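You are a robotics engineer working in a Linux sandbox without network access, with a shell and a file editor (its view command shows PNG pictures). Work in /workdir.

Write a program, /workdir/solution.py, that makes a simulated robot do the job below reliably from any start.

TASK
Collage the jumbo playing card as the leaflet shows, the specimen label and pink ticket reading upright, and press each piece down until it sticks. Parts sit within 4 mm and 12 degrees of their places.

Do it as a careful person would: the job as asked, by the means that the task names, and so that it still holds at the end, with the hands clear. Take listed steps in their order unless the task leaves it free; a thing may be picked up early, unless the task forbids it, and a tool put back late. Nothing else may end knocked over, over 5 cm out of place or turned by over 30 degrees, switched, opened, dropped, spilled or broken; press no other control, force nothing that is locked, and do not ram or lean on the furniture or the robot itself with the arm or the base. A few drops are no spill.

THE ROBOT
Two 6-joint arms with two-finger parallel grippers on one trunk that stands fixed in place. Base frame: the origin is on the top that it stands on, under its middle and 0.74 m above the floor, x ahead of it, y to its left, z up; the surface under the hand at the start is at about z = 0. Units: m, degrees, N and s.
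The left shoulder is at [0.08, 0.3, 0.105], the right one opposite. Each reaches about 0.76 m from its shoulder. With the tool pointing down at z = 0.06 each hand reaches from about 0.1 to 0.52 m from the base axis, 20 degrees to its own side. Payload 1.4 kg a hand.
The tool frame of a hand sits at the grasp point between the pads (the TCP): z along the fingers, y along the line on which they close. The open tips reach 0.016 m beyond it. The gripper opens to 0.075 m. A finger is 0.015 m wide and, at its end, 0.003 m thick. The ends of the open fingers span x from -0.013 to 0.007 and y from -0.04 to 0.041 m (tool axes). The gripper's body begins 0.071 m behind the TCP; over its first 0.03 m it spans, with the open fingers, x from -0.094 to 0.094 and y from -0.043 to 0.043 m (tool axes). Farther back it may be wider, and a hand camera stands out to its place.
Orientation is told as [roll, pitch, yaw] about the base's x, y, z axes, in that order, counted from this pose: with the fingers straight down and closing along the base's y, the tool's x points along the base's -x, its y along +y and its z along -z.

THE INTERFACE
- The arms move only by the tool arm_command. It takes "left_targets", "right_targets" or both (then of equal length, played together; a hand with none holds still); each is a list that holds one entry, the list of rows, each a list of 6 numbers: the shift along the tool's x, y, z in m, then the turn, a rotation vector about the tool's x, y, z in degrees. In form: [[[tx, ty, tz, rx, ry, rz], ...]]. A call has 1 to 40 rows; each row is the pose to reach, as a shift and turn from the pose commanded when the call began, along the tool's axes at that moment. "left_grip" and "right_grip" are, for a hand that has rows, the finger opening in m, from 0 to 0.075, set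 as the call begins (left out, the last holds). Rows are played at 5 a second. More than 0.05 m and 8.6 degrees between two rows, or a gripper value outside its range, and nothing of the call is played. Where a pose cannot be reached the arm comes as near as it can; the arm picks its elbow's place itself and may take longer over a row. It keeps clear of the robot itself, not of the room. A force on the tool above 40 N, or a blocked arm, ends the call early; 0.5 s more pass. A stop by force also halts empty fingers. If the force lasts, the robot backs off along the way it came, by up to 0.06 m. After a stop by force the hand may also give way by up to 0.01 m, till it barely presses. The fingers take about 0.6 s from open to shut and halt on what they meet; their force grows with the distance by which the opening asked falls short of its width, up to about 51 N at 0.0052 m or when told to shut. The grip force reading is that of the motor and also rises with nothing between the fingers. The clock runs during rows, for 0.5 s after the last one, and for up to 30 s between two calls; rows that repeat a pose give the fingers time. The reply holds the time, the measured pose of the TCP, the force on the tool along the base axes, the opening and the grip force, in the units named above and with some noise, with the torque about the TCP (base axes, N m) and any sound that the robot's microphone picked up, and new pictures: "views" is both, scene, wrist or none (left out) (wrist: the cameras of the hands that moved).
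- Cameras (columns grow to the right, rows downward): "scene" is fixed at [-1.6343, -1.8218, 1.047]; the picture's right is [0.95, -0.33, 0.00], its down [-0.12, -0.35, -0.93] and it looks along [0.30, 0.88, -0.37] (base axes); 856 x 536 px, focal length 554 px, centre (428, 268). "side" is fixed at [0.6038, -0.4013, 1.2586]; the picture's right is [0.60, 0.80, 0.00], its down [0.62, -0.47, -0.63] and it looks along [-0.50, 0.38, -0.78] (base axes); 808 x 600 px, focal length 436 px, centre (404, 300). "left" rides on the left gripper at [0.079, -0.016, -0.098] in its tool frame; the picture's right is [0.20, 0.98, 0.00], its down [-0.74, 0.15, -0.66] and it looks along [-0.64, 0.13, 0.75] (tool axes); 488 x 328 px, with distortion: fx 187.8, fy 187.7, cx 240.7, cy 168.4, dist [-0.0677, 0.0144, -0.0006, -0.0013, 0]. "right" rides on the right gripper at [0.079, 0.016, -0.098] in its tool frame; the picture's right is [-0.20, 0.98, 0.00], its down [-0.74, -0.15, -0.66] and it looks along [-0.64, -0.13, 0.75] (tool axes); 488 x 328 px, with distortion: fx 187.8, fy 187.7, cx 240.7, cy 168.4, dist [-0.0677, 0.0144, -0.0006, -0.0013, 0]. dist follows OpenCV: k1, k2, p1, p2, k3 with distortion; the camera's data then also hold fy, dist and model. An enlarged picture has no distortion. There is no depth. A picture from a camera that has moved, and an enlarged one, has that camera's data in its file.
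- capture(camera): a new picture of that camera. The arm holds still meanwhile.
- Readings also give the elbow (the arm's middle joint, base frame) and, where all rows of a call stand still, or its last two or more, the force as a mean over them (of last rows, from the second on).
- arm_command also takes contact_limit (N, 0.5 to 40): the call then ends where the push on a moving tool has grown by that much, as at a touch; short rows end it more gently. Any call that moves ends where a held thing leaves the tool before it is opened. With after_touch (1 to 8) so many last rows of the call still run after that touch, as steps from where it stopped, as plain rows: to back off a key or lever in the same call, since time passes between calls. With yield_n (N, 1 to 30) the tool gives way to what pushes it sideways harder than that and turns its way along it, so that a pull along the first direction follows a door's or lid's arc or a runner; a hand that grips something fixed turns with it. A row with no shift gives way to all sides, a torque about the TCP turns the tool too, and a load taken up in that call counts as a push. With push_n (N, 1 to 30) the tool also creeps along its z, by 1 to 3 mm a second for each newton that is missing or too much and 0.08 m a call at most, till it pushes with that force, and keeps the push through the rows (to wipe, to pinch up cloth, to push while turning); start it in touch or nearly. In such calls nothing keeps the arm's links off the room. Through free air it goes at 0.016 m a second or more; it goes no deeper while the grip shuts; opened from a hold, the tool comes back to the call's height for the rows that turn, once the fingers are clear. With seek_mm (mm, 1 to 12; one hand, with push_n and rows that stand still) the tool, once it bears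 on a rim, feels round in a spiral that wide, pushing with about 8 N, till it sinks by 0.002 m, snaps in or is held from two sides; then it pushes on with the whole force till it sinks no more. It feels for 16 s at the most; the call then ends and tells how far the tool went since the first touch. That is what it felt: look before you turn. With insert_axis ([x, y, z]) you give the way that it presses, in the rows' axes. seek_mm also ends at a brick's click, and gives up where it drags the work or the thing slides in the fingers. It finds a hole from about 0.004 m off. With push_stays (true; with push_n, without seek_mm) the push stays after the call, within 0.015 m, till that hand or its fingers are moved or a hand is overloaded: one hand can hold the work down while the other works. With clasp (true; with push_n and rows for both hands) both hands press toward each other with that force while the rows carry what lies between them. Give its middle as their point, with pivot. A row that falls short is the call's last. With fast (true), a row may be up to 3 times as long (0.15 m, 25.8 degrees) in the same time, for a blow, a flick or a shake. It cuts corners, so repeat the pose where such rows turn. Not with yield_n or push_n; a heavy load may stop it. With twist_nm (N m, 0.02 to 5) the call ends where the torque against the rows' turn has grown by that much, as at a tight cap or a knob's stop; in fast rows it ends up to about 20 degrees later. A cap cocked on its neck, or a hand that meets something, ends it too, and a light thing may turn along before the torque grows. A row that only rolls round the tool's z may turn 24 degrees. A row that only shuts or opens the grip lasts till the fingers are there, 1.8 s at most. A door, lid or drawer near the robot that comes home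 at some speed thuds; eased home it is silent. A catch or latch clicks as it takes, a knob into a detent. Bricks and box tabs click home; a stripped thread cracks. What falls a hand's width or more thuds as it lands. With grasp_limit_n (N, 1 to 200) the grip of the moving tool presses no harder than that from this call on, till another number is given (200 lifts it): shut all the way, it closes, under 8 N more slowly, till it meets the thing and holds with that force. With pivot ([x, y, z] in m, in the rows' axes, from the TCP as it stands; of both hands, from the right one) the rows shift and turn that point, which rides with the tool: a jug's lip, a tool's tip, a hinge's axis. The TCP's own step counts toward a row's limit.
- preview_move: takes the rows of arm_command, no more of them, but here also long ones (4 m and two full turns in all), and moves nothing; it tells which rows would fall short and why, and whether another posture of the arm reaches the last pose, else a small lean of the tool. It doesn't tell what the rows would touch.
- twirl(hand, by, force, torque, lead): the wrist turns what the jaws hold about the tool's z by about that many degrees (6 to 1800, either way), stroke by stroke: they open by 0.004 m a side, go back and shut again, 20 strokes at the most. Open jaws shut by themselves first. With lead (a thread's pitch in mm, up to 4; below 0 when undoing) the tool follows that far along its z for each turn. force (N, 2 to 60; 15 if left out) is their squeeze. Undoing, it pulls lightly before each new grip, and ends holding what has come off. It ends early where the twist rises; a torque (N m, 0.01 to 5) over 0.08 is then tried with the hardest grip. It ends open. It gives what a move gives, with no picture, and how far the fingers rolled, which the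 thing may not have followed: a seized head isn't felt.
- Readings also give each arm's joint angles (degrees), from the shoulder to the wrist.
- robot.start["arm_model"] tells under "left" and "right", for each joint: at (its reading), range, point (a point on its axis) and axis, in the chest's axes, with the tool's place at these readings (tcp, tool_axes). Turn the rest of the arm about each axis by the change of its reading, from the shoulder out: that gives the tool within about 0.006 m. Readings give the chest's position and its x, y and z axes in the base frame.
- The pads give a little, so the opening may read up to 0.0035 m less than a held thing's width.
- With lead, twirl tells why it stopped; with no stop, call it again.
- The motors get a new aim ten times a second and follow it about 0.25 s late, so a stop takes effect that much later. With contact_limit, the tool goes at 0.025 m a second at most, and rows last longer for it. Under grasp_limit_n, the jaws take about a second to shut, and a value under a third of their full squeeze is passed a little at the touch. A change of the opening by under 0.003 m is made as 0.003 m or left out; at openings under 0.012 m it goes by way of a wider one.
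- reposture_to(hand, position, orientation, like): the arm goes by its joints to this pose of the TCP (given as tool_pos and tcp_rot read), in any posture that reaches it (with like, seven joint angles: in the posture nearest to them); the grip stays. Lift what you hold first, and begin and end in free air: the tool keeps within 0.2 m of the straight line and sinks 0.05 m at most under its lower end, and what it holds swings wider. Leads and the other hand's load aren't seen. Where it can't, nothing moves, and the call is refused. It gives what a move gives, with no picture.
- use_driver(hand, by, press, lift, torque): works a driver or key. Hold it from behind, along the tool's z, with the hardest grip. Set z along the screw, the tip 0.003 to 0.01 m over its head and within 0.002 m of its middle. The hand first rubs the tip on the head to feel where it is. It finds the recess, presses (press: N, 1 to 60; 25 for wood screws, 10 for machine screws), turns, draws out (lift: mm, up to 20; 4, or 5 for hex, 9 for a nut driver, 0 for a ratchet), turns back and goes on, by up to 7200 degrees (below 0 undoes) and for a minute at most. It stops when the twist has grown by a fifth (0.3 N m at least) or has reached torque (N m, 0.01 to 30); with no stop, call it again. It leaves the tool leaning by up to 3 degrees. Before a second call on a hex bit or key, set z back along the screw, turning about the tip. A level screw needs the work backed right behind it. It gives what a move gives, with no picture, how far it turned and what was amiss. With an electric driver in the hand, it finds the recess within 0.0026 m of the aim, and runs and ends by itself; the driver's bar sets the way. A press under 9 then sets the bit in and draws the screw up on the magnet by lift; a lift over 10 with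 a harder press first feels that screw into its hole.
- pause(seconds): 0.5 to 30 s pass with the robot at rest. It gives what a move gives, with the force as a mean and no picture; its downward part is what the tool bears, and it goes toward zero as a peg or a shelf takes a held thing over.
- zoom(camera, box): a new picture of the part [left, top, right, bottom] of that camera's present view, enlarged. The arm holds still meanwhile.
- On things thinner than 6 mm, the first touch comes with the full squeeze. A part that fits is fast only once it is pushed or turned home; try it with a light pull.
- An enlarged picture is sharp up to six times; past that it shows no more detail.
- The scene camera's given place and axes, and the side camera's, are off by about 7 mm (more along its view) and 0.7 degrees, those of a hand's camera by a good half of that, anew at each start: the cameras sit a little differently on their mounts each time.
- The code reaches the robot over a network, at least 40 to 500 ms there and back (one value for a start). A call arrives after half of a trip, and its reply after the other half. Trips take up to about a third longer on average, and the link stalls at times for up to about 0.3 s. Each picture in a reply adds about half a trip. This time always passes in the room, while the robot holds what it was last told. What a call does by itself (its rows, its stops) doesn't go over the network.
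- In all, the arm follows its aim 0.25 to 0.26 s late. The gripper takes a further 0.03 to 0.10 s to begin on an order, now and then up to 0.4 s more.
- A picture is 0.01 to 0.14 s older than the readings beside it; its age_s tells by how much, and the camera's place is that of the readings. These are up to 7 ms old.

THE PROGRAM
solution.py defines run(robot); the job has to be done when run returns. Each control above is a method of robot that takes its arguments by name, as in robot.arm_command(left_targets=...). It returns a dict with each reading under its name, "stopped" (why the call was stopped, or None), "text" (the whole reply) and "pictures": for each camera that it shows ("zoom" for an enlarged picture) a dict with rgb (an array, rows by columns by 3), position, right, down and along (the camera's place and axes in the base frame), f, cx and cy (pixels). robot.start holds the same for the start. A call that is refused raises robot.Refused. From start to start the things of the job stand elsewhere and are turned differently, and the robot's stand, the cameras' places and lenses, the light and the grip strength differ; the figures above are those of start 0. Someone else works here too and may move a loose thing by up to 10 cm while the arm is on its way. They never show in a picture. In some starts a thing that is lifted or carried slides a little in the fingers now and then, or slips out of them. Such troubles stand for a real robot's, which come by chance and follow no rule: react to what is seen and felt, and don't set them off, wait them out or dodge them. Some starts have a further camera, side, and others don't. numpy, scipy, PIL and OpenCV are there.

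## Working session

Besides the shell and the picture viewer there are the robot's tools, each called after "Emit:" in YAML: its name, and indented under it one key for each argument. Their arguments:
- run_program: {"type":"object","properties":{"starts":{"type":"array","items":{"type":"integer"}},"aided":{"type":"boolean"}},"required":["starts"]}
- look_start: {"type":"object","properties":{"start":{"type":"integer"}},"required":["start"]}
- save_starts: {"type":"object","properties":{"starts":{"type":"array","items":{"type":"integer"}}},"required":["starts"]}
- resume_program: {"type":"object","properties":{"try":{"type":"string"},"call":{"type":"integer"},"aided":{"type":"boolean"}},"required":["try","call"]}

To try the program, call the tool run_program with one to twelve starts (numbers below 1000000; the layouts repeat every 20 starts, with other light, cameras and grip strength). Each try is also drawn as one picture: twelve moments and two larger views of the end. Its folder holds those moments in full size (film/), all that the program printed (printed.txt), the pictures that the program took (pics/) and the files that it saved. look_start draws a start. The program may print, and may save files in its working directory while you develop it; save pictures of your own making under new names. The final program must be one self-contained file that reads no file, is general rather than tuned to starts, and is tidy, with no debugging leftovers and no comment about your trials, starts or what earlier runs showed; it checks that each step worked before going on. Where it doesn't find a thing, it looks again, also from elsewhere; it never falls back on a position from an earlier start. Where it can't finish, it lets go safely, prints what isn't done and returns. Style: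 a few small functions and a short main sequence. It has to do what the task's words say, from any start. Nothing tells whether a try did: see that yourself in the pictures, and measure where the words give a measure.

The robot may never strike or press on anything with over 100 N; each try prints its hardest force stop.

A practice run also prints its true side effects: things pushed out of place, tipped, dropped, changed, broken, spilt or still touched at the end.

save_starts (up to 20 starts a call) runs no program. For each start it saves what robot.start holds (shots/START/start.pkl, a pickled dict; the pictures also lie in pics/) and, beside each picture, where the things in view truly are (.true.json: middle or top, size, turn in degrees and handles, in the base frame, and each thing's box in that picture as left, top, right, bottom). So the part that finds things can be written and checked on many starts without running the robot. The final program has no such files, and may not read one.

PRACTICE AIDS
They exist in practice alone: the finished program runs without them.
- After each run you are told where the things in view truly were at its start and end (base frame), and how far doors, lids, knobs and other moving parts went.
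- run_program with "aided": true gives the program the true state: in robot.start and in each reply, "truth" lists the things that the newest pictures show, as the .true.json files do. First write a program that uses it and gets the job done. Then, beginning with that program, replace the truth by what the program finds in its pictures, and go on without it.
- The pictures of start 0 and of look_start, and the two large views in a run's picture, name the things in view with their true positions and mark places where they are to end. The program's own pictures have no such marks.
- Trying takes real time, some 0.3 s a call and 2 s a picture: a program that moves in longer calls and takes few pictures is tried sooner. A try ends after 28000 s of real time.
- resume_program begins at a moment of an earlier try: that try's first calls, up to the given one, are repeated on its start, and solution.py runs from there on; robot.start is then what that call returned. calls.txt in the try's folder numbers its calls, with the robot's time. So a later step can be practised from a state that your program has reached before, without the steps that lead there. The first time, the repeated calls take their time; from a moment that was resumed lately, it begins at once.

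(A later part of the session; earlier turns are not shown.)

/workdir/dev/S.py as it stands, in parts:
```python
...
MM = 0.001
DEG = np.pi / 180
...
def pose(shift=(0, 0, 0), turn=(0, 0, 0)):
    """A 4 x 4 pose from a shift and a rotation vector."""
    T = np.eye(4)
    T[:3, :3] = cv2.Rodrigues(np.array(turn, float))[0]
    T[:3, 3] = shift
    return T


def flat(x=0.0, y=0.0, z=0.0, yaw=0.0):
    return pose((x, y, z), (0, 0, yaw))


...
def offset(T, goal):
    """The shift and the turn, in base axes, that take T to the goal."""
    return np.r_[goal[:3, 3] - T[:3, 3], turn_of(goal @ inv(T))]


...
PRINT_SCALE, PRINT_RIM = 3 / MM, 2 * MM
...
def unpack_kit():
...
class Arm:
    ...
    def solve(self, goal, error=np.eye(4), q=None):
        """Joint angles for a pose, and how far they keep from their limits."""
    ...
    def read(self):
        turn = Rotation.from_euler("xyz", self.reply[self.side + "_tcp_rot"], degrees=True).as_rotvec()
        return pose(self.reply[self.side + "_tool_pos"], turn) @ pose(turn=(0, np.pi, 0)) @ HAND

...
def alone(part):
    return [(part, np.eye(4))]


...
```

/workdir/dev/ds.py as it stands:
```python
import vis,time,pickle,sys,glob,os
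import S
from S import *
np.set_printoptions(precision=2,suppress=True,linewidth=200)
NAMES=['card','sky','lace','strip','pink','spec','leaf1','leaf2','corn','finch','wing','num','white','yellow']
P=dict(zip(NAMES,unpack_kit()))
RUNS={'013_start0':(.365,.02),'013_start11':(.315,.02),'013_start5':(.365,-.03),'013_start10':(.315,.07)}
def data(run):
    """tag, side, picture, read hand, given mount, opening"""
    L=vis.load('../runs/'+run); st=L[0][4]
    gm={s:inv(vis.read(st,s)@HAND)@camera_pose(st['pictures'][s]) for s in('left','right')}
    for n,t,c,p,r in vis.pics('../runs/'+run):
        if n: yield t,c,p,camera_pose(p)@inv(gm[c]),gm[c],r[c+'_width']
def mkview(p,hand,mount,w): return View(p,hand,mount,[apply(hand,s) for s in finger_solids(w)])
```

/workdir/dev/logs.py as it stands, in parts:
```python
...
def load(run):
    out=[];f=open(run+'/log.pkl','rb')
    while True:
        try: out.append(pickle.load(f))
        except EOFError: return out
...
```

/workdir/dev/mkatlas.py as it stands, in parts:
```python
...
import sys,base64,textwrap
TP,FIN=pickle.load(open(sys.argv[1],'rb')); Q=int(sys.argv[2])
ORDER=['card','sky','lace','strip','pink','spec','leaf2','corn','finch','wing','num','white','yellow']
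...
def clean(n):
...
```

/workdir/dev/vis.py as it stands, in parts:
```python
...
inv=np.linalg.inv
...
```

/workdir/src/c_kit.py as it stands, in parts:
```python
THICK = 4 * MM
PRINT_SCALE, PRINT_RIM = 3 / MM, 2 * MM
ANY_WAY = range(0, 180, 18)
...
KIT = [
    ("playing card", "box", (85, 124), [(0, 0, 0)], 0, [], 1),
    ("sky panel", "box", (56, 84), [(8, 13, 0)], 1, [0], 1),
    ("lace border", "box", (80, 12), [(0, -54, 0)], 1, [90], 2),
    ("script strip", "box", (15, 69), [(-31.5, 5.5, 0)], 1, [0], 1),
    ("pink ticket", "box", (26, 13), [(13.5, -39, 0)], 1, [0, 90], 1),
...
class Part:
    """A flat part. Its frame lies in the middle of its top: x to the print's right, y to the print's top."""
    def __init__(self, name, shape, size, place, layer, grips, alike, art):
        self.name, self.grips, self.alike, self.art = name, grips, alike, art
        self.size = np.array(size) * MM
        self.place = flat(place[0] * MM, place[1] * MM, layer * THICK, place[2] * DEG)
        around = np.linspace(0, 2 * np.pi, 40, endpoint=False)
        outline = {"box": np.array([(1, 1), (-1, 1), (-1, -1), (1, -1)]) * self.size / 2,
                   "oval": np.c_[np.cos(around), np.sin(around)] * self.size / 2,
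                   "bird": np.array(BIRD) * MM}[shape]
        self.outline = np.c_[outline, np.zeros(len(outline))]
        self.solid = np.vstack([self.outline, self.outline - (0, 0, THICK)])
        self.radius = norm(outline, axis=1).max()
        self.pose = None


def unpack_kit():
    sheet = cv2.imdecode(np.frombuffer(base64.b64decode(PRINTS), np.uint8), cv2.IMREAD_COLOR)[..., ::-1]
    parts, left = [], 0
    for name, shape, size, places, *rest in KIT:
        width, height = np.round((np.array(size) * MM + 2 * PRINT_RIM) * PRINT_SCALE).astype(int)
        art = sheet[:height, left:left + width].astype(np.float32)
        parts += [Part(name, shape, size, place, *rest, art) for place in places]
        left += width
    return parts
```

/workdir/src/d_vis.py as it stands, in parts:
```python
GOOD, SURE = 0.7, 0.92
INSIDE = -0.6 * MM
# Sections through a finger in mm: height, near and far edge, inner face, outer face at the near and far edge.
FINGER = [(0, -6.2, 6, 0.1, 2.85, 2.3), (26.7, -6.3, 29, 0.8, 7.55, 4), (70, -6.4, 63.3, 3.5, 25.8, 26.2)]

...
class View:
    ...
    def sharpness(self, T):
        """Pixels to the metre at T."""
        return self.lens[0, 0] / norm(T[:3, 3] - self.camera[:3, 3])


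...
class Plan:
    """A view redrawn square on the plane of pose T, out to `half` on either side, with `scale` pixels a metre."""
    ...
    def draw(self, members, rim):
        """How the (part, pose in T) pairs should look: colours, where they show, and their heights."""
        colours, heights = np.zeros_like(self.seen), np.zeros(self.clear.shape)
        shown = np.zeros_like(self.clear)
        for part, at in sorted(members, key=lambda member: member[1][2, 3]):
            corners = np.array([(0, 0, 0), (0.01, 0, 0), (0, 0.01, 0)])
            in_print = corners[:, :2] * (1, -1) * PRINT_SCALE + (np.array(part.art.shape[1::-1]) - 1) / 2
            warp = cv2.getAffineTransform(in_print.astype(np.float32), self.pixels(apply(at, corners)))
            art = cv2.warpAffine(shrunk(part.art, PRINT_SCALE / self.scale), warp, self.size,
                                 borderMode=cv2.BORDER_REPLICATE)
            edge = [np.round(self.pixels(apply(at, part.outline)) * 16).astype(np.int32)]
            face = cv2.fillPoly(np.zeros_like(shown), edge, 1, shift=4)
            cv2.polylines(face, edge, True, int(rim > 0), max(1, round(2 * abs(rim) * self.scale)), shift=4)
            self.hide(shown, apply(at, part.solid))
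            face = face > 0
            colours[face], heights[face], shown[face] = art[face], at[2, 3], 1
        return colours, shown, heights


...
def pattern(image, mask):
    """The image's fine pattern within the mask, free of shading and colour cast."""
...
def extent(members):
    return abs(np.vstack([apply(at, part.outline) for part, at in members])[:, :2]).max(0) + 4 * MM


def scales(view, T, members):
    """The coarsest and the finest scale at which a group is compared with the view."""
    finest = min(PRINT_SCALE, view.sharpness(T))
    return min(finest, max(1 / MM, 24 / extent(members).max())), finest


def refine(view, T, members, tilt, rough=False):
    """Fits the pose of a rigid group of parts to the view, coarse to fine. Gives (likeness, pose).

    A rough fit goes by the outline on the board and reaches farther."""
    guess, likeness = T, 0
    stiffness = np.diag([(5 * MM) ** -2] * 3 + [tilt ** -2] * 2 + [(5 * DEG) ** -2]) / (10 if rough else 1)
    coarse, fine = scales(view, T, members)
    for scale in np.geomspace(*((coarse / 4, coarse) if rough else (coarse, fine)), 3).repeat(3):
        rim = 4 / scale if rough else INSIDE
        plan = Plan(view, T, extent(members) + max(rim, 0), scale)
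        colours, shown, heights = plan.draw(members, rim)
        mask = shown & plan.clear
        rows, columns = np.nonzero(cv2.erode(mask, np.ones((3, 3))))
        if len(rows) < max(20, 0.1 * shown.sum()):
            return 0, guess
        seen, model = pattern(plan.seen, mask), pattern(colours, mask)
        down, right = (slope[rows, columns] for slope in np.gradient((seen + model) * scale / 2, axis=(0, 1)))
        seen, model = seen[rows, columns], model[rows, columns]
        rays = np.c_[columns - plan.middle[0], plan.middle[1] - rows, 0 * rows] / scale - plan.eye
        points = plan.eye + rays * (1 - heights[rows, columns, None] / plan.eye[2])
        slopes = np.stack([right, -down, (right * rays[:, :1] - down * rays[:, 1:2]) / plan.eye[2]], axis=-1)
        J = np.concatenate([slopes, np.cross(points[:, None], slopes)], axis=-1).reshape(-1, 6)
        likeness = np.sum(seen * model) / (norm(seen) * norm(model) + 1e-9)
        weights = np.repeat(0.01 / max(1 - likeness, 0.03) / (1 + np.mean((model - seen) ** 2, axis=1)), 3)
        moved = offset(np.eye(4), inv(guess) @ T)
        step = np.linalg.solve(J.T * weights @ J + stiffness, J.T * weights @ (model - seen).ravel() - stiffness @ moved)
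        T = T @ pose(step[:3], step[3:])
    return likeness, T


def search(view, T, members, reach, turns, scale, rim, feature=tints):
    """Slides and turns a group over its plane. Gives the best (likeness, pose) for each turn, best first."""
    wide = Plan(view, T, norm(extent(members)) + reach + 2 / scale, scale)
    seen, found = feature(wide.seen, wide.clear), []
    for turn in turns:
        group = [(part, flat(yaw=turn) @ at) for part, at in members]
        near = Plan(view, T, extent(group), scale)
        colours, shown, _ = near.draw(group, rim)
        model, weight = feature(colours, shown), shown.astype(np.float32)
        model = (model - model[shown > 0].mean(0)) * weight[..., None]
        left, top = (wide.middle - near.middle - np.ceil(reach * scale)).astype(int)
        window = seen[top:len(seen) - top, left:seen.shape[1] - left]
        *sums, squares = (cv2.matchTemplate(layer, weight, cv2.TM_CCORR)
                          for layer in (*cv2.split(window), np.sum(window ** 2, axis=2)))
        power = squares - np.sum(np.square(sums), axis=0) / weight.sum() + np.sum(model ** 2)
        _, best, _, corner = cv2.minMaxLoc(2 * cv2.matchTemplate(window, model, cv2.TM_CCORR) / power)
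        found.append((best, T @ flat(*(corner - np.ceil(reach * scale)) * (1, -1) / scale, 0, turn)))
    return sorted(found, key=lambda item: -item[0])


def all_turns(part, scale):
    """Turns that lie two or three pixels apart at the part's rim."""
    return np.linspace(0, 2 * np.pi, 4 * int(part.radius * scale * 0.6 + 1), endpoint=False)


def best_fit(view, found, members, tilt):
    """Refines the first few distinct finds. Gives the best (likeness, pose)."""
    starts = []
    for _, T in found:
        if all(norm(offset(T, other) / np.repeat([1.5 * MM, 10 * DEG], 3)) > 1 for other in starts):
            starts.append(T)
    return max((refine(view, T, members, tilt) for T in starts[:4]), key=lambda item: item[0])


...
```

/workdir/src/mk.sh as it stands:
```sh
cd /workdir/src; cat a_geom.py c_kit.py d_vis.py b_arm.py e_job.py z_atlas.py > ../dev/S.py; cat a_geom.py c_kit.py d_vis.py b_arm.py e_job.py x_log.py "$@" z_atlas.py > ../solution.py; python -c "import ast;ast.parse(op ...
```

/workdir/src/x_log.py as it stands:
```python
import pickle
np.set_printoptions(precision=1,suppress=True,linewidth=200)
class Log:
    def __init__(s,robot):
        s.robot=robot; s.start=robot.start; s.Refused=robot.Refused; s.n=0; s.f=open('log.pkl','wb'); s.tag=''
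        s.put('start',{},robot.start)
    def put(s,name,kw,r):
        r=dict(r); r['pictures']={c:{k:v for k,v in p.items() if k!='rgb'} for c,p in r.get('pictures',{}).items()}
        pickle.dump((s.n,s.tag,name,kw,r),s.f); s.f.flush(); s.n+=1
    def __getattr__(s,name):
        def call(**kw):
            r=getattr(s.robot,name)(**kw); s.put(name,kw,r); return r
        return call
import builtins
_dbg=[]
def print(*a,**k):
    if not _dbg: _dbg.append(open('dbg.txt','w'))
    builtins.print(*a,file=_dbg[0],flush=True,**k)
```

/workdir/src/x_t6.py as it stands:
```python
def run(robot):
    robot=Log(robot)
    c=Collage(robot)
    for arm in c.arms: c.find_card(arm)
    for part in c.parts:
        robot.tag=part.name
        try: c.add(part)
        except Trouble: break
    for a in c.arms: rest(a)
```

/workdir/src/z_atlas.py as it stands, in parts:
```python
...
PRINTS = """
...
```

```bash
cd /workdir; cat > dev/chk.py <<'E'
import sys,re,glob,numpy as np,collections
np.set_printoptions(precision=2,suppress=True,linewidth=200)
R=collections.defaultdict(list); LK=collections.defaultdict(list); LO=collections.defaultdict(list); HZ=collections.defaultdict(list)
for pat in sys.argv[1:]:
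  for f in glob.glob('/workdir/runs/%s*/dbg.txt'%pat):
    cur=None
    for l in open(f):
        m=re.match(r'(\S.*?) (left|right) \[',l)
        if m and not l.startswith(('mount','card')): cur=m[1]
        m=re.search(r'CHECK (.*?) \[(.*?)\] \[(.*?)\]',l)
        if m: R[m[1]].append([float(x) for x in (m[2]+' '+m[3]).split()])
        m=re.search(r'both (\S+) (\S+)',l)
        if m: LK[cur].append((float(m[1]),float(m[2])))
        m=re.search(r'held \[(.*?)\]',l)
        if m: HZ[cur].append([float(x) for x in m[1].split()])
        m=re.search(r'loose (\S+)',l)
        if m: LO[cur].append(float(m[1]))
for k,v in R.items():
    v=np.array(v); print('%-15s'%k,len(v),'mean',v.mean(0)[[0,1,2,5]],'sd',v.std(0)[[0,1,2,5]],'part %.2f %.2f'%(np.min(LK[k],0)[0],np.median(LK[k],0)[0]),'card %.2f'%np.min(LK[k],0)[1],'loose %.2f %.2f'%(min(LO[k]),np.median(LO[k])),'heldz %.1f %.1f'%(np.mean(HZ[k],0)[2],np.std(HZ[k],0)[2]))
E
python dev/chk.py 02; cat dev/ba1.py | head -60; ls -la dev/tp8.pkl
```

```text
sky panel       6 mean [-0.43 -0.73 -0.12  0.03] sd [0.12 1.14 0.07 0.17] part 0.96 0.96 card 0.97 loose 0.96 0.97 heldz 3.4 0.6
lace border     6 mean [-0.23  0.1  -0.38 -0.03] sd [0.12 0.59 0.15 0.17] part 0.96 0.96 card 0.94 loose 0.96 0.99 heldz 3.8 0.7
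script strip    6 mean [ 0.07 -0.12 -0.25  0.07] sd [0.4  0.59 0.13 0.09] part 0.89 0.94 card 0.95 loose 0.96 0.97 heldz 3.1 0.4
pink ticket     6 mean [-0.2   0.33 -0.47 -0.  ] sd [0.14 0.29 0.21 0.12] part 0.97 0.98 card 0.97 loose 0.98 0.98 heldz 3.1 0.6
specimen label  6 mean [ 0.47 -0.15  0.07 -0.08] sd [0.12 0.13 0.07 0.18] part 0.96 0.97 card 0.97 loose 0.97 0.98 heldz 2.3 0.3
leaf            12 mean [ 0.   -0.36 -0.95 -0.11] sd [0.82 0.63 0.72 0.15] part 0.89 0.94 card 0.92 loose 0.94 0.95 heldz 2.5 1.0
cornflower      6 mean [-0.03 -0.03  0.1  -0.05] sd [0.19 0.54 0.08 0.11] part 0.95 0.96 card 0.83 loose 0.96 0.97 heldz 3.4 0.7
finch           6 mean [ 0.03 -0.17  0.4  -0.02] sd [0.21 0.26 0.08 0.11] part 0.95 0.96 card 0.92 loose 0.95 0.96 heldz 3.3 0.7
wing            2 mean [ 0.95 -0.1   0.1  -0.6 ] sd [0.05 0.1  0.1  0.  ] part 0.73 0.91 card 0.19 loose 0.96 0.97 heldz 6.4 1.6
number label    2 mean [ 0.1   0.6   0.05 -0.1 ] sd [0.   0.   0.05 0.  ] part 0.94 0.95 card 0.93 loose 0.96 0.96 heldz 3.0 0.0
white flower    2 mean [-0.25 -0.5   0.1   0.25] sd [0.15 0.1  0.3  0.05] part 0.83 0.85 card 0.94 loose 0.90 0.90 heldz 2.5 0.3
yellow centre   2 mean [ 0.   0.   0.3 -0.2] sd [0. 0. 0. 0.] part 0.87 0.88 card 0.93 loose 0.89 0.89 heldz 2.6 0.2
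from ds import *
S.PRINT_SCALE=6/MM
TP,FIN=pickle.load(open(sys.argv[1],'rb'))
for n in NAMES:
    P[n].art=TP[n].astype('f') if n!='card' or 'tp6' not in sys.argv[1] else cv2.resize(P[n].art,None,fx=2,fy=2,interpolation=cv2.INTER_CUBIC)
old=pickle.load(open('st.pkl','rb')) if os.path.exists('st.pkl') else None
ST=[];obs=[];rs=np.random.RandomState(0);V=[]
for run,B in RUNS.items():
    for t,c,p,hand,gm,w in data(run):
        if t=='near': ST.append(dict(run=run,side=c,C=np.eye(4) if old is None else old[len(ST)]['C'],o=hand[:3,3]))
        if t not in P: continue
        v=mkview(p,hand,gm,w+0.003); k=len(ST)-1; T0=ST[k]['C']@vis.true_pose(t,B)
        if old is None:
            s,T=0,T0; f=search(v,T0,[(P[t],np.eye(4))],0.02,np.array([-6,-3,0,3,6])*DEG,min(16/P[t].radius,v.sharpness(T0)),1*MM)
            if f: T0=f[0][1]
        s,T=refine(v,T0,[(P[t],np.eye(4))],5*DEG); s,T=refine(v,T,[(P[t],np.eye(4))],5*DEG)
        if s<0.78: print('bad',run,k,t,round(s,2)); continue
        Q=np.array([(1,0,0),(-1,0,0),(0,1,0),(0,-1,0),(.7,.7,0),(-.7,.7,0),(.7,-.7,0),(-.7,-.7,0)])*[*P[t].size*0.33,0]
        u=v.project(apply(T,Q)); ok=(u[:,0]>0)&(u[:,0]<488)&(u[:,1]>0)&(u[:,1]<327)
        Q=Q[ok]; u=u[ok]; obs.append((k,t,v.camera,v.lens,vis.true_pose(t,B),Q,u)); V.append((v,s))
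cams=sorted({(s['run'],s['side']) for s in ST}); nS=len(ST); nP=len(NAMES)
def res1(o,d,h,fs):
    k,t,C,K,Tt,Q,u=o; Q=Q.copy(); Q[:,:2]+=Q[:,:2]@h[:4].reshape(2,2)+h[4:]
    X=apply(inv(C)@corr(k,d)@Tt,Q); X[:,:2]*=1+fs; X=X@K.T; return (X[:,:2]/X[:,2:]-u).ravel()
def corr(k,d): return pose(d[:3])@turned(np.eye(4),d[3:],ST[k]['o'])@ST[k]['C']
x=np.zeros(6*nS+6*nP+len(cams)); sig=np.r_[np.tile([.01]*3+[.05]*3,nS),np.tile([.03]*4+[.0002]*2,nP),[float(sys.argv[3])]*len(cams)]
for it in range(7):
    H=np.diag(1/sig**2); g=-x/sig**2; R=[]
    for o in obs:
        k,t=o[:2]; idx=np.r_[6*k+np.arange(6),6*nS+6*NAMES.index(t)+np.arange(6),6*nS+6*nP+cams.index((ST[k]['run'],ST[k]['side']))]
        f=lambda y:res1(o,y[:6],y[6:12],y[12]); r=f(x[idx]); J=approx_fprime(x[idx],f,1e-7); R.append(np.sqrt(np.mean(r**2)))
        w=1/0.3**2/(1+(R[-1]/max(0.6,100/4**it))**2); H[np.ix_(idx,idx)]+=w*J.T@J; g[idx]-=w*J.T@r
    x+=np.linalg.solve(H,g)
print('median rms px',np.median(R),'90%',np.percentile(R,90),len(obs)); print('f',x[-len(cams):]*100)
for k in range(nS): ST[k]['C']=corr(k,x[6*k:6*k+6]); ST[k]['n']=sum(o[0]==k for o in obs)
new={}
for i,n in enumerate(NAMES):
    h=x[6*nS+6*i:6*nS+6*i+6]; sel=[j for j,o in enumerate(obs) if o[1]==n]
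    print('%-7s'%n,len(sel),h[:4]*100,h[4:]*1e3,'rms %.2f'%np.median([R[j] for j in sel]),'like %.2f'%np.median([V[j][1] for j in sel]))
    acc=0;wt=0; Hh,Ww=TP[n].shape[:2]
    for j in sel:
        v=V[j][0]; k=obs[j][0]; T=ST[k]['C']@obs[j][4]
        if R[j]>0.7 or ST[k]['n']<3: continue
        G=vis.grid(Ww/6000,Hh/6000,1/6000); u=v.project(apply(T,G)).astype('f')
        im=cv2.remap(v.rgb,u,None,cv2.INTER_CUBIC,borderMode=cv2.BORDER_REPLICATE)
        clear=np.ones(v.rgb.shape[:2],np.uint8)
        for s in v.hiders: cv2.fillConvexPoly(clear,cv2.convexHull(v.project(s).round().astype(np.int32)),0)
        m=cv2.remap(cv2.erode(clear,np.ones((25,25)),borderValue=0),u,None,cv2.INTER_NEAREST).astype('f')
        face=vis.fill(FIN if n=='finch' else vis.outline(n),G); face=cv2.erode(face.astype('f'),np.ones((5,5)))
        if (m*face).sum()<500: continue
        ref=TP[n].astype('f') if n!='card' else np.zeros_like(im)+[200,200,195]
        sg=25 if n!='card' else 30
        gain=vis.mblur(ref,m*face,sg)/(vis.mblur(im,m*face,sg)+1); gain=np.where(gain>0.05,gain,1).clip(0.3,4)
        ray=v.camera[:3,3]-T[:3,3]; w=(v.sharpness(T)*ray[2]/norm(ray))**4*(1-np.mean(im[face*m>0].max(1)>252))**3+1e-9
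        m=cv2.GaussianBlur(m,(0,0),3)*m; acc=acc+im*gain*(m*w)[...,None]; wt=wt+m*w
    new[n]=np.where(wt[...,None]>0,acc/(wt[...,None]+1e-20),TP[n]).astype('f')
pickle.dump(ST,open('st.pkl','wb')); pickle.dump((new,FIN),open(sys.argv[2],'wb'))
-rw-r--r-- 1 agent agent 11315378 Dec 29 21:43 dev/tp8.pkl
```

```bash
cd /workdir/src; python - <<'E'
s=open('d_vis.py').read()
a=s.index('def refine('); b=s.index('def search(')
s=s[:a]+'''def fit_step(view, T, members, scale, rim):
    """How alike the group at T and the view are, and the normal equations for a better T."""
    plan = Plan(view, T, extent(members) + max(rim, 0), scale)
    colours, shown, heights = plan.draw(members, rim)
    mask = shown & plan.clear
    rows, columns = np.nonzero(cv2.erode(mask, np.ones((3, 3))))
    if len(rows) < max(20, 0.1 * shown.sum()):
        return 0, np.zeros((6, 6)), np.zeros(6)
    seen, model = pattern(plan.seen, mask), pattern(colours, mask)
    down, right = (slope[rows, columns] for slope in np.gradient((seen + model) * scale / 2, axis=(0, 1)))
    seen, model = seen[rows, columns], model[rows, columns]
    rays = np.c_[columns - plan.middle[0], plan.middle[1] - rows, 0 * rows] / scale - plan.eye
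    points = plan.eye + rays * (1 - heights[rows, columns, None] / plan.eye[2])
    slopes = np.stack([right, -down, (right * rays[:, :1] - down * rays[:, 1:2]) / plan.eye[2]], axis=-1)
    J = np.concatenate([slopes, np.cross(points[:, None], slopes)], axis=-1).reshape(-1, 6)
    likeness = np.sum(seen * model) / (norm(seen) * norm(model) + 1e-9)
    weights = np.repeat(0.01 / max(1 - likeness, 0.03) / (1 + np.mean((model - seen) ** 2, axis=1)), 3)
    return likeness, J.T * weights @ J, J.T * weights @ (model - seen).ravel()


def refine(view, T, members, tilt, rough=False):
    """Fits the pose of a rigid group of parts to the view, coarse to fine. Gives (likeness, pose).

    A rough fit goes by the group's outline on the board, and reaches farther."""
    guess, (coarse, fine) = T, scales(view, T, members)
    stiffness = np.diag([(5 * MM) ** -2] * 3 + [tilt ** -2] * 2 + [(5 * DEG) ** -2]) / (10 if rough else 1)
    for scale in np.geomspace(*((coarse / 4, coarse) if rough else (coarse, fine)), 3):
        for _ in range(8):
            likeness, matrix, pull = fit_step(view, T, members, scale, 4 / scale if rough else INSIDE)
            step = np.linalg.solve(matrix + stiffness, pull - stiffness @ offset(np.eye(4), inv(guess) @ T))
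            T = T @ pose(step[:3], step[3:])
            if norm(step[:3]) + norm(step[3:]) * norm(extent(members)) < 0.25 / scale:
                break
    return likeness, T


'''+s[b:]
a=s.index('def best_fit(')
s=s[:a]+'''def best_of(*fits):
    return max(fits, key=lambda fit: fit[0])


def best_fit(view, found, members, tilt):
    """Refines the first few distinct finds. Gives the best (likeness, pose)."""
    starts = []
    for _, T in found:
        if all(norm(offset(T, other) / np.repeat([0.9 * MM, 10 * DEG], 3)) > 1 for other in starts):
            starts.append(T)
    return best_of(*(refine(view, T, members, tilt) for T in starts[:4]))


def identify(view, guess, members, reach):
    """Finds a group near the guess, however it is turned: by its outline on the board, or by its print alone."""
    part = members[0][0]
    coarse, fine = (min(pixels / min(part.radius, 24 * MM), view.sharpness(guess)) for pixels in (12, 24))
    outlined = search(view, guess, members, reach, all_turns(part, coarse), coarse, PRINT_RIM)[0][1]
    aslant = refine(view, outlined, members, 3 * DEG, rough=True)[1]
    best = (0, guess)
    for middle, within in ((outlined, 2.5 * MM), (aslant, 2.5 * MM), (guess, reach)):
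        if best[0] < SURE:
            found = search(view, middle, members, within, all_turns(part, fine), fine, INSIDE)
            best = best_of(best, best_fit(view, found, members, 3 * DEG))
    return best


def track(view, guess, members, reach=6 * MM, tilt=1.5 * DEG):
    """Finds a group close to where it is expected, whatever lies round it. Gives (likeness, pose)."""
    scale, turns = scales(view, guess, members)[0], np.array([0, -4, 4]) * DEG
    found = [search(view, guess, members, reach, turns, scale, rim, feature)[0]
             for rim, feature in ((INSIDE, tints), (INSIDE, pattern), (PRINT_RIM, tints))]
    return best_fit(view, [(0, guess)] + found, members, tilt)
'''
open('d_vis.py','w').write(s)
E
sh mk.sh x_t6.py; cd ../dev; cat > m3.py <<'E'
from ds import *
import collections
allp=unpack_kit(); rng=np.random.default_rng(0)
mode=sys.argv[1]; R=collections.defaultdict(list)
for f in sys.argv[3:]:
  for rec in pickle.load(open(f+'.pkl','rb')):
    n,v,guess,m=rec[:4]; r=rec[-1]; mem=[(allp[i],a) for i,a in m]; v.rgb=v.rgb.astype('f'); t=time.time()
    e=float(sys.argv[2]); g=guess@pose(rng.uniform(-1,1,3)*[e,e,e/2]*MM,rng.uniform(-1,1,3)*e/2*DEG)
    l,T=track(v,g,mem,8*MM) if mode=='t' else identify(v,g,mem,rec[4])
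    R[mem[0][0].name].append((r[0],l,time.time()-t,norm(offset(r[1],T)[:3])*1e3)); v.rgb=None
    if abs(l-r[0])>0.03 and max(l,r[0])>0.5: print(f,n,mem[0][0].name,len(mem),'%.2f -> %.2f'%(r[0],l),offset(r[1],T)*[1e3,1e3,1e3,57,57,57])
for k,a in R.items(): a=np.array(a); print('%-15s'%k,len(a),np.median(a,0))
E
python m3.py i 0 id03 id12 id00 > /tmp/o1 & python m3.py t 0 trk12 trk00 > /tmp/o2; wait; cat /tmp/o1 /tmp/o2
```

```text
id03 11 playing card 1 0.56 -> 0.97 [-6.38 -4.12  6.06 -1.2  -1.85 -1.35]
id03 14 playing card 1 0.42 -> 0.97 [ 0.78 -2.95  4.56 -0.55 -4.84 -3.42]
id03 25 playing card 1 0.62 -> 0.97 [-5.91 -2.91  4.51 -1.74 -2.95 -2.01]
id03 28 playing card 1 0.42 -> 0.97 [ 0.92 -2.88  4.4  -0.45 -4.76 -3.45]
id12 31 yellow centre 1 0.38 -> 0.55 [-4.02 12.27  0.23  0.36  0.68 58.67]
id12 338 finch 1 0.90 -> 0.95 [ 0.04  0.61  0.23 -0.97 -0.76 -3.61]
id00 15 sky panel 1 0.16 -> 0.98 [-5.21 -1.18  5.33  1.03 -0.38 -5.06]
id00 194 finch 1 0.39 -> 0.93 [  1.     2.15   0.85  -0.38  -0.04 -11.69]
playing card    13 [0.56 0.97 6.16 0.83]
sky panel       4 [0.57 0.97 1.64 0.27]
lace border     2 [0.99 0.99 0.84 0.  ]
script strip    2 [0.97 0.97 0.79 0.01]
pink ticket     2 [0.99 0.99 0.47 0.09]
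specimen label  2 [0.99 0.99 0.49 0.  ]
cornflower      4 [0.55 0.54 0.97 0.26]
finch           15 [0.15 0.15 1.31 1.51]
number label    2 [0.97 0.97 0.49 0.04]
white flower    13 [0.21 0.22 1.39 1.11]
leaf            6 [0.95 0.95 0.5  0.05]
yellow centre   7 [0.89 0.89 1.04 0.52]
wing            3 [0.97 0.97 0.52 0.04]
trk12 251 leaf 1 0.90 -> 0.94 [ 0.16  2.03  0.7   0.01 -0.02 -0.01]
trk12 382 wing 1 0.73 -> 0.95 [-1.24 -1.02 -0.67  0.15  0.26 -1.4 ]
trk12 384 wing 1 0.59 -> 0.74 [-0.5   0.35 -0.74 -0.09  0.01  0.17]
trk00 213 leaf 1 0.90 -> 0.94 [ 0.05  1.64  1.03 -0.2   0.2  -0.09]
trk00 220 leaf 1 0.89 -> 0.93 [ 0.12  1.84  0.79 -0.13  0.21 -0.05]
sky panel       17 [0.96 0.96 0.21 0.  ]
playing card    117 [0.95 0.95 0.4  0.  ]
lace border     16 [0.96 0.96 0.07 0.  ]
script strip    18 [0.97 0.97 0.09 0.  ]
pink ticket     16 [0.98 0.98 0.06 0.  ]
specimen label  16 [0.97 0.97 0.08 0.  ]
leaf            36 [0.95 0.95 0.1  0.03]
cornflower      16 [0.96 0.96 0.08 0.01]
finch           16 [0.96 0.96 0.08 0.  ]
wing            15 [0.97 0.97 0.1  0.03]
number label    8 [0.96 0.96 0.09 0.01]
white flower    8 [0.9  0.9  0.14 0.07]
yellow centre   8 [0.89 0.89 0.07 0.02]
```

```bash
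cd /workdir/src; python - <<'E'
s=open('d_vis.py').read()
s=s.replace('''    return best_fit(view, [(0, guess)] + found, members, tilt)
''','''    best, before = best_fit(view, [(0, guess)] + found, members, tilt), 0
    while len(members) == 1 and best[0] > before + 0.01:
        before, neighbours = best[0], [best[1] @ flat(*shift) for shift in STRIPE * np.r_[np.eye(2), -np.eye(2)]]
        best = best_of(best, *(refine(view, T, members, tilt) for T in neighbours))
    return best
''').replace('INSIDE = -0.6 * MM\n','INSIDE = -0.6 * MM\nSTRIPE = 1.7 * MM\n').replace('''    """Finds a group close to where it is expected, whatever lies round it. Gives (likeness, pose)."""''','''    """Finds a group close to where it is expected, whatever lies round it. Gives (likeness, pose).

    A striped print also fits one stripe off, so a single part is tried a stripe farther as well."""''')
open('d_vis.py','w').write(s)
E
sh mk.sh x_t6.py; cd ../dev; python m3.py t 4 trk12 > /tmp/o1 & python m3.py t 0 trk12  > /tmp/o2; wait; cat /tmp/o1 /tmp/o2
```

```text
trk12 251 leaf 1 0.90 -> 0.94 [ 0.05  1.75  1.12 -0.38 -0.21 -0.07]
trk12 256 leaf 1 0.89 -> 0.94 [0.12 2.   0.8  0.13 0.42 0.03]
trk12 382 wing 1 0.73 -> 0.95 [-1.29 -0.9  -0.46  0.79  1.79 -1.63]
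trk12 384 wing 1 0.59 -> 0.95 [-1.83 -0.27 -0.49 -0.3  -0.38 -0.15]
sky panel       9 [0.96 0.96 0.67 0.01]
playing card    51 [0.96 0.96 0.72 0.  ]
lace border     8 [0.96 0.96 0.25 0.08]
script strip    10 [0.97 0.97 0.27 0.07]
pink ticket     8 [0.98 0.98 0.15 0.06]
specimen label  8 [0.98 0.98 0.22 0.02]
leaf            18 [0.95 0.95 0.24 1.13]
cornflower      8 [0.96 0.96 0.29 0.01]
finch           8 [0.96 0.96 0.21 0.1 ]
wing            6 [0.96 0.96 0.26 0.54]
trk12 251 leaf 1 0.90 -> 0.94 [ 0.32  2.42  0.1   0.37 -0.03  0.06]
trk12 256 leaf 1 0.89 -> 0.94 [0.28 2.39 0.19 0.64 0.59 0.12]
trk12 382 wing 1 0.73 -> 0.95 [-1.24 -1.02 -0.67  0.15  0.26 -1.4 ]
trk12 384 wing 1 0.59 -> 0.95 [-1.86 -0.22 -0.4  -0.04  0.39 -0.25]
sky panel       9 [0.96 0.96 0.52 0.01]
playing card    51 [0.96 0.96 0.52 0.  ]
lace border     8 [0.96 0.96 0.19 0.05]
script strip    10 [0.97 0.97 0.24 0.01]
pink ticket     8 [0.98 0.98 0.2  0.02]
specimen label  8 [0.98 0.98 0.17 0.01]
leaf            18 [0.95 0.95 0.19 0.62]
cornflower      8 [0.96 0.96 0.25 0.01]
finch           8 [0.96 0.96 0.19 0.01]
wing            6 [0.96 0.96 0.27 0.03]
```

```bash
cd /workdir/dev; cat > m4.py <<'E'
from ds import *
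allp=unpack_kit(); ims=[]
for rec in pickle.load(open('trk12.pkl','rb')):
    n,v,guess,m=rec[:4]; r=rec[-1]; mem=[(allp[i],a) for i,a in m]
    if mem[0][0].name!='leaf': continue
    v.rgb=v.rgb.astype('f'); l,T=track(v,guess,mem,8*MM)
    print(n,'%.3f -> %.3f'%(r[0],l),offset(np.eye(4),inv(r[1])@T)*[1e3,1e3,1e3,57,57,57],'z',(inv(v.hand)@T)[:3,3]*1e3)
    p=Plan(v,T,np.array([.016,.009]),8000); c,sh,_=p.draw(mem,0.1*MM); ims.append(np.vstack([p.seen*(0.6+0.4*p.clear[...,None]),c]))
ims=ims[:18]
cv2.imwrite('/tmp/a.png',np.vstack([np.hstack(ims[i:i+6]) for i in range(0,18,6)])[...,::-1])
E
python m4.py
```

```text
234 0.950 -> 0.951 [-0.33  0.1  -0.61 -0.02  0.52  0.09] z [ -3.47  -3.95 -19.62]
237 0.949 -> 0.949 [-0.25  0.06 -0.39 -0.23  0.27  0.04] z [-0.47  1.37 -6.35]
242 0.949 -> 0.949 [ 0.09 -0.02  0.13  0.01 -0.07 -0.01] z [ 0.04 -0.51  3.64]
247 0.941 -> 0.941 [-0.33  0.08 -0.48 -0.45  0.42  0.07] z [ 0.57 -0.1   2.81]
249 0.944 -> 0.944 [-0.08  0.02 -0.11  0.    0.05  0.01] z [ 0.44 -0.08  2.99]
251 0.897 -> 0.944 [-2.45 -0.02  0.09 -0.02  0.37  0.06] z [ 1.2  -0.27  1.9 ]
254 0.889 -> 0.891 [-0.45  0.12 -0.7  -0.19  0.45  0.07] z [-0.4  -0.5   0.48]
256 0.886 -> 0.943 [-2.41 -0.03  0.18 -0.67  0.56  0.12] z [ 1.56 -0.34  1.4 ]
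260 0.951 -> 0.951 [-0.52  0.14 -0.94 -0.05  0.66  0.09] z [  0.66   0.04 -16.51]
267 0.948 -> 0.949 [-0.03  0.01 -0.06 -0.    0.03  0.  ] z [ -0.69   1.46 -12.42]
270 0.962 -> 0.962 [-0.2   0.06 -0.37  0.15  0.28  0.04] z [ -5.    -4.8  -20.87]
272 0.962 -> 0.962 [-0.    0.   -0.01  0.13  0.04  0.  ] z [-1.25 -0.44 -0.72]
275 0.961 -> 0.961 [ 0. -0.  0.  0. -0.  0.] z [-0.12 -0.09  4.47]
280 0.913 -> 0.914 [-0.35  0.08 -0.51 -0.04  0.33  0.05] z [ 0.81 -0.12  3.03]
282 0.926 -> 0.927 [-0.53  0.12 -0.78 -0.09  0.44  0.07] z [ 1.48 -0.27  2.13]
284 0.928 -> 0.928 [-0.45  0.11 -0.67 -0.23  0.41  0.07] z [ 1.42 -0.26  2.2 ]
288 0.962 -> 0.962 [-0.44  0.1  -0.76  0.1   0.5   0.06] z [  0.54  -0.35 -15.79]
295 0.963 -> 0.963 [-0.31  0.07 -0.52  0.18  0.33  0.04] z [ -0.66   0.85 -14.11][ WARN:0@3.475] global loadsave.cpp:1063 imwrite_ Unsupported depth image for selected encoder is fallbacked to CV_8U.
```

View /tmp/a.png

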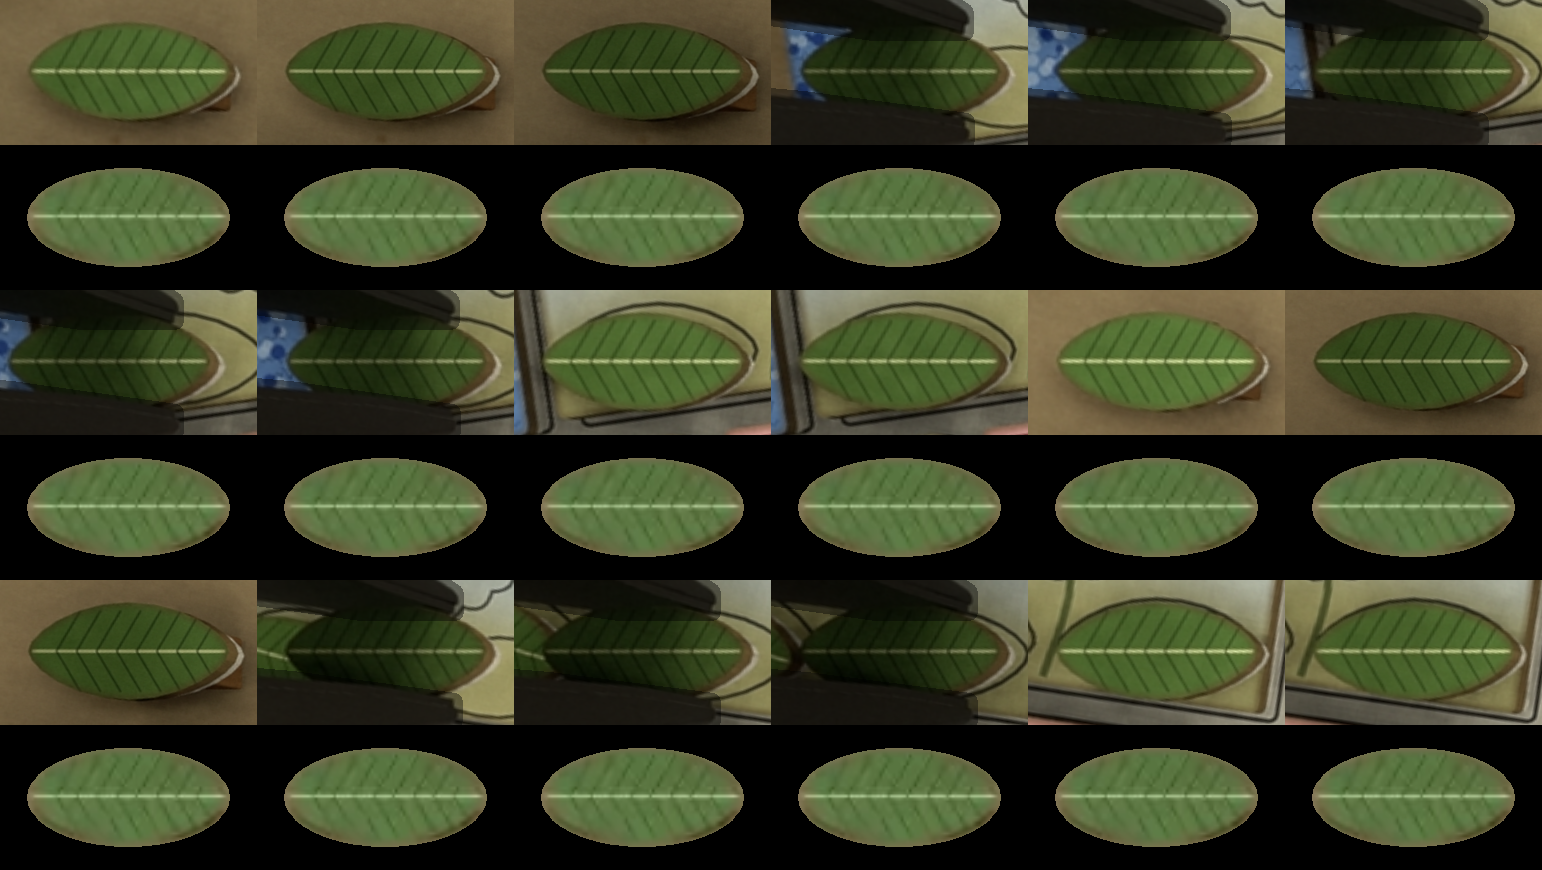

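```bash
cd /workdir/dev; cat > m5.py <<'E'
from ds import *
TP,FIN=pickle.load(open('tp8.pkl','rb'))
rows=[]
for ns in (['leaf2','wing','white','yellow','finch'],['corn','num','pink']):
    cells=[]
    for n in ns:
        a=cv2.resize(TP[n].astype('f'),None,fx=1.5,fy=1.5,interpolation=cv2.INTER_CUBIC); b=cv2.resize(P[n].art,a.shape[1::-1],interpolation=cv2.INTER_CUBIC)
        cells.append(np.vstack([a,b]))
    H=max(len(c) for c in cells); rows.append(np.hstack([np.pad(c,((0,H-len(c)),(0,0),(0,0))) for c in cells]))
W=max(r.shape[1] for r in rows)
cv2.imwrite('/tmp/a.png',np.vstack([np.pad(r,((0,0),(0,W-r.shape[1]),(0,0))) for r in rows])[...,::-1].clip(0,255).astype('uint8'))
E
python m5.py
```

```text
(no output)
```

View /tmp/a.png

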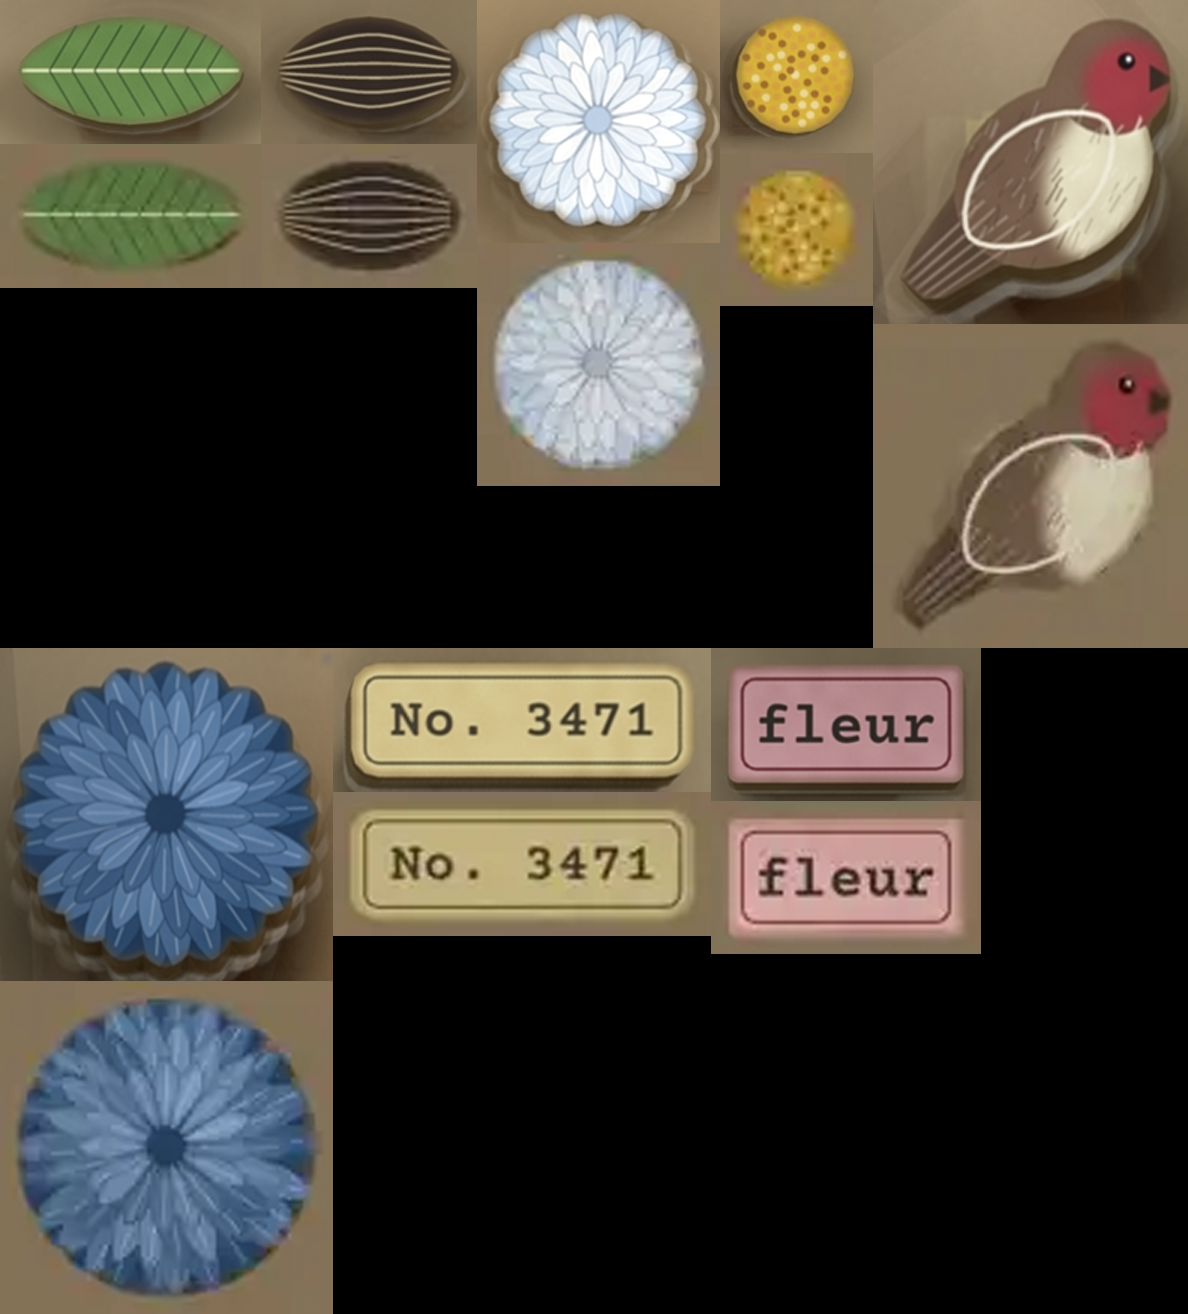

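```bash
cd /workdir/dev; python - <<'E'
s=open('mkatlas.py').read()
s=s[:s.index('cells=')].replace("; Q=int(sys.argv[2])","")
s+='''QUAL=dict(card=(3,45),sky=(3,55),lace=(3,45),strip=(3,55),pink=(3,55),spec=(3,55),leaf2=(4,85),corn=(3,70),finch=(3,75),wing=(4,70),num=(3,55),white=(4,80),yellow=(4,80))
blocks=[]
for n in ORDER:
    sc,q=QUAL[n]; c=cv2.resize(clean(n),None,fx=sc/6,fy=sc/6,interpolation=cv2.INTER_AREA).clip(0,255).round().astype(np.uint8)
    ok,buf=cv2.imencode('.webp',c[...,::-1],[cv2.IMWRITE_WEBP_QUALITY,q]); blocks.append('\\n'.join(textwrap.wrap(base64.b64encode(buf.tobytes()).decode(),120))); print(n,c.shape,blocks[-1].count('\\n')+1,end='; ')
open('../src/z_atlas.py','w').write('\\n\\n# The prints of the kit as WebP pictures, in the order of KIT.\\nPRINTS = """\\n'+'\\n\\n'.join(blocks)+'\\n"""\\n')
'''
open('mkatlas.py','w').write(s)
s=open('../src/c_kit.py').read()
s=s[:s.index('def unpack_kit')]+'''def unpack_kit():
    parts = []
    for (name, shape, size, places, *rest), text in zip(KIT, PRINTS.split("\\n\\n")):
        art = cv2.imdecode(np.frombuffer(base64.b64decode(text), np.uint8), cv2.IMREAD_COLOR)[..., ::-1]
        parts += [Part(name, shape, size, place, *rest, art.astype(np.float32)) for place in places]
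    return parts
'''
s=s.replace("PRINT_SCALE, PRINT_RIM = 3 / MM, 2 * MM","PRINT_RIM = 2 * MM")
s=s.replace("        self.place = flat(","        self.scale = art.shape[1] / (self.size[0] + 2 * PRINT_RIM)\n        self.place = flat(")
open('../src/c_kit.py','w').write(s)
s=open('../src/d_vis.py').read()
s=s.replace("(1, -1) * PRINT_SCALE +","(1, -1) * part.scale +").replace("PRINT_SCALE / self.scale","part.scale / self.scale").replace("min(PRINT_SCALE, view.sharpness(T))","min(members[0][0].scale, view.sharpness(T))")
open('../src/d_vis.py','w').write(s)
E
cp ../src/z_atlas.py /tmp/z_old.py; python mkatlas.py tp8.pkl; wc -l ../src/z_atlas.py; cd ../src; sh mk.sh x_t6.py; cd ../dev; cat > m6.py <<'E'
from ds import *
import collections
allp=unpack_kit(); R=collections.defaultdict(list)
for f in sys.argv[1:]:
  D=pickle.load(open(f+'.pkl','rb'))
  for k,rec in enumerate(D):
    n,v,guess,m=rec[:4]; r=rec[-1]; mem=[(allp[i],a) for i,a in m]
    if m[0][0]==0: continue
    v.rgb=v.rgb.astype('f'); l,T=track(v,guess,mem,8*MM); v.rgb=None
    h=(inv(v.hand)@T)[:3,3]*1e3; dz=np.nan
    if k+1<len(D) and D[k+1][0]==n and h[2]<-5: dz=((inv(D[k+1][-1][1])@T)[2,3]-mem[0][0].place[2,3])*1e3
    R[mem[0][0].name].append((r[0],l,dz,h[2] if h[2]>0 and k+1<len(D) and D[k+1][0]==n else np.nan))
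for k,a in R.items(): a=np.array(a); print('%-15s'%k,'old',a[:,0].min().round(2),np.median(a[:,0]).round(2),'new',a[:,1].min().round(2),np.median(a[:,1]).round(2),'dz',a[:,2][~np.isnan(a[:,2])],'held',a[:,3][~np.isnan(a[:,3])].round(1))
E
python m6.py trk12 > /tmp/o1 & python m6.py trk00 > /tmp/o2; wait; cat /tmp/o1 /tmp/o2
```

```text
card (384, 267, 3) 15; sky (264, 180, 3) 30; lace (48, 252, 3) 24; strip (219, 57, 3) 14; pink (51, 90, 3) 6; spec (51, 114, 3) 7; leaf2 (64, 116, 3) 9; corn (111, 111, 3) 17; finch (108, 105, 3) 10; wing (64, 96, 3) 8; num (48, 126, 3) 6; white (108, 108, 3) 18; yellow (68, 68, 3) 7; 188 ../src/z_atlas.py
sky panel       old 0.96 0.96 new 0.96 0.96 dz [-0.2  -0.15] held [4. 4. 4. 4.]
lace border     old 0.96 0.96 new 0.96 0.96 dz [-0.3  -0.56] held [2.9 3.  3. ]
script strip    old 0.93 0.97 new 0.93 0.97 dz [-0.39 -0.39] held [2.9 2.7 2.9 2.8]
pink ticket     old 0.98 0.98 new 0.98 0.98 dz [-0.7  -0.71] held [3.9 3.9 4. ]
specimen label  old 0.97 0.98 new 0.97 0.98 dz [0.15 0.07] held [2.2 2.2 2.1]
leaf            old 0.89 0.95 new 0.95 0.98 dz [-3.17 -3.28 -2.8  -2.92] held [0.9 1.2 1.3 0.4 1.1 1.6 1.3]
cornflower      old 0.95 0.96 new 0.96 0.97 dz [0.07 0.07] held [4.6 4.6 4.6]
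finch           old 0.95 0.96 new 0.96 0.97 dz [0.37 0.32] held [3.8 3.6 3.8]
wing            old 0.59 0.96 new 0.98 0.98 dz [] held [3.5 3.4]
sky panel       old 0.96 0.97 new 0.96 0.97 dz [-0.1  -0.09] held [2.4 2.5 2.5]
lace border     old 0.96 0.96 new 0.96 0.96 dz [-0.2 -0.2] held [4.6 4.7 4.6]
script strip    old 0.89 0.97 new 0.9 0.97 dz [-0.16 -0.29] held [2.8 2.8 2.7]
pink ticket     old 0.97 0.98 new 0.97 0.98 dz [-0.18 -0.14] held [2.8 2.9 2.7]
specimen label  old 0.96 0.97 new 0.96 0.97 dz [0.34 0.26] held [2.8 2.8 2.8]
leaf            old 0.89 0.95 new 0.95 0.97 dz [-0.56 -0.35 -0.35 -0.13] held [3.7 2.  1.7 1.3 4.  3.2 2.6]
cornflower      old 0.96 0.97 new 0.97 0.98 dz [0.17 0.18] held [3.1 3.1 3.1]
finch           old 0.95 0.96 new 0.96 0.96 dz [0.25 0.24] held [2.2 2.2 2.2]
wing            old 0.91 0.97 new 0.97 0.98 dz [-0.22 -0.23] held [7. 7. 7.]
number label    old 0.94 0.96 new 0.94 0.97 dz [-0.28 -0.37] held [3.  3.  3.1]
white flower    old 0.83 0.9 new 0.91 0.96 dz [ 0.07 -0.1 ] held [3.8 3.6 3.6]
yellow centre   old 0.87 0.89 new 0.92 0.93 dz [-0.14 -0.29] held [2.8 3.1 2.8]
```

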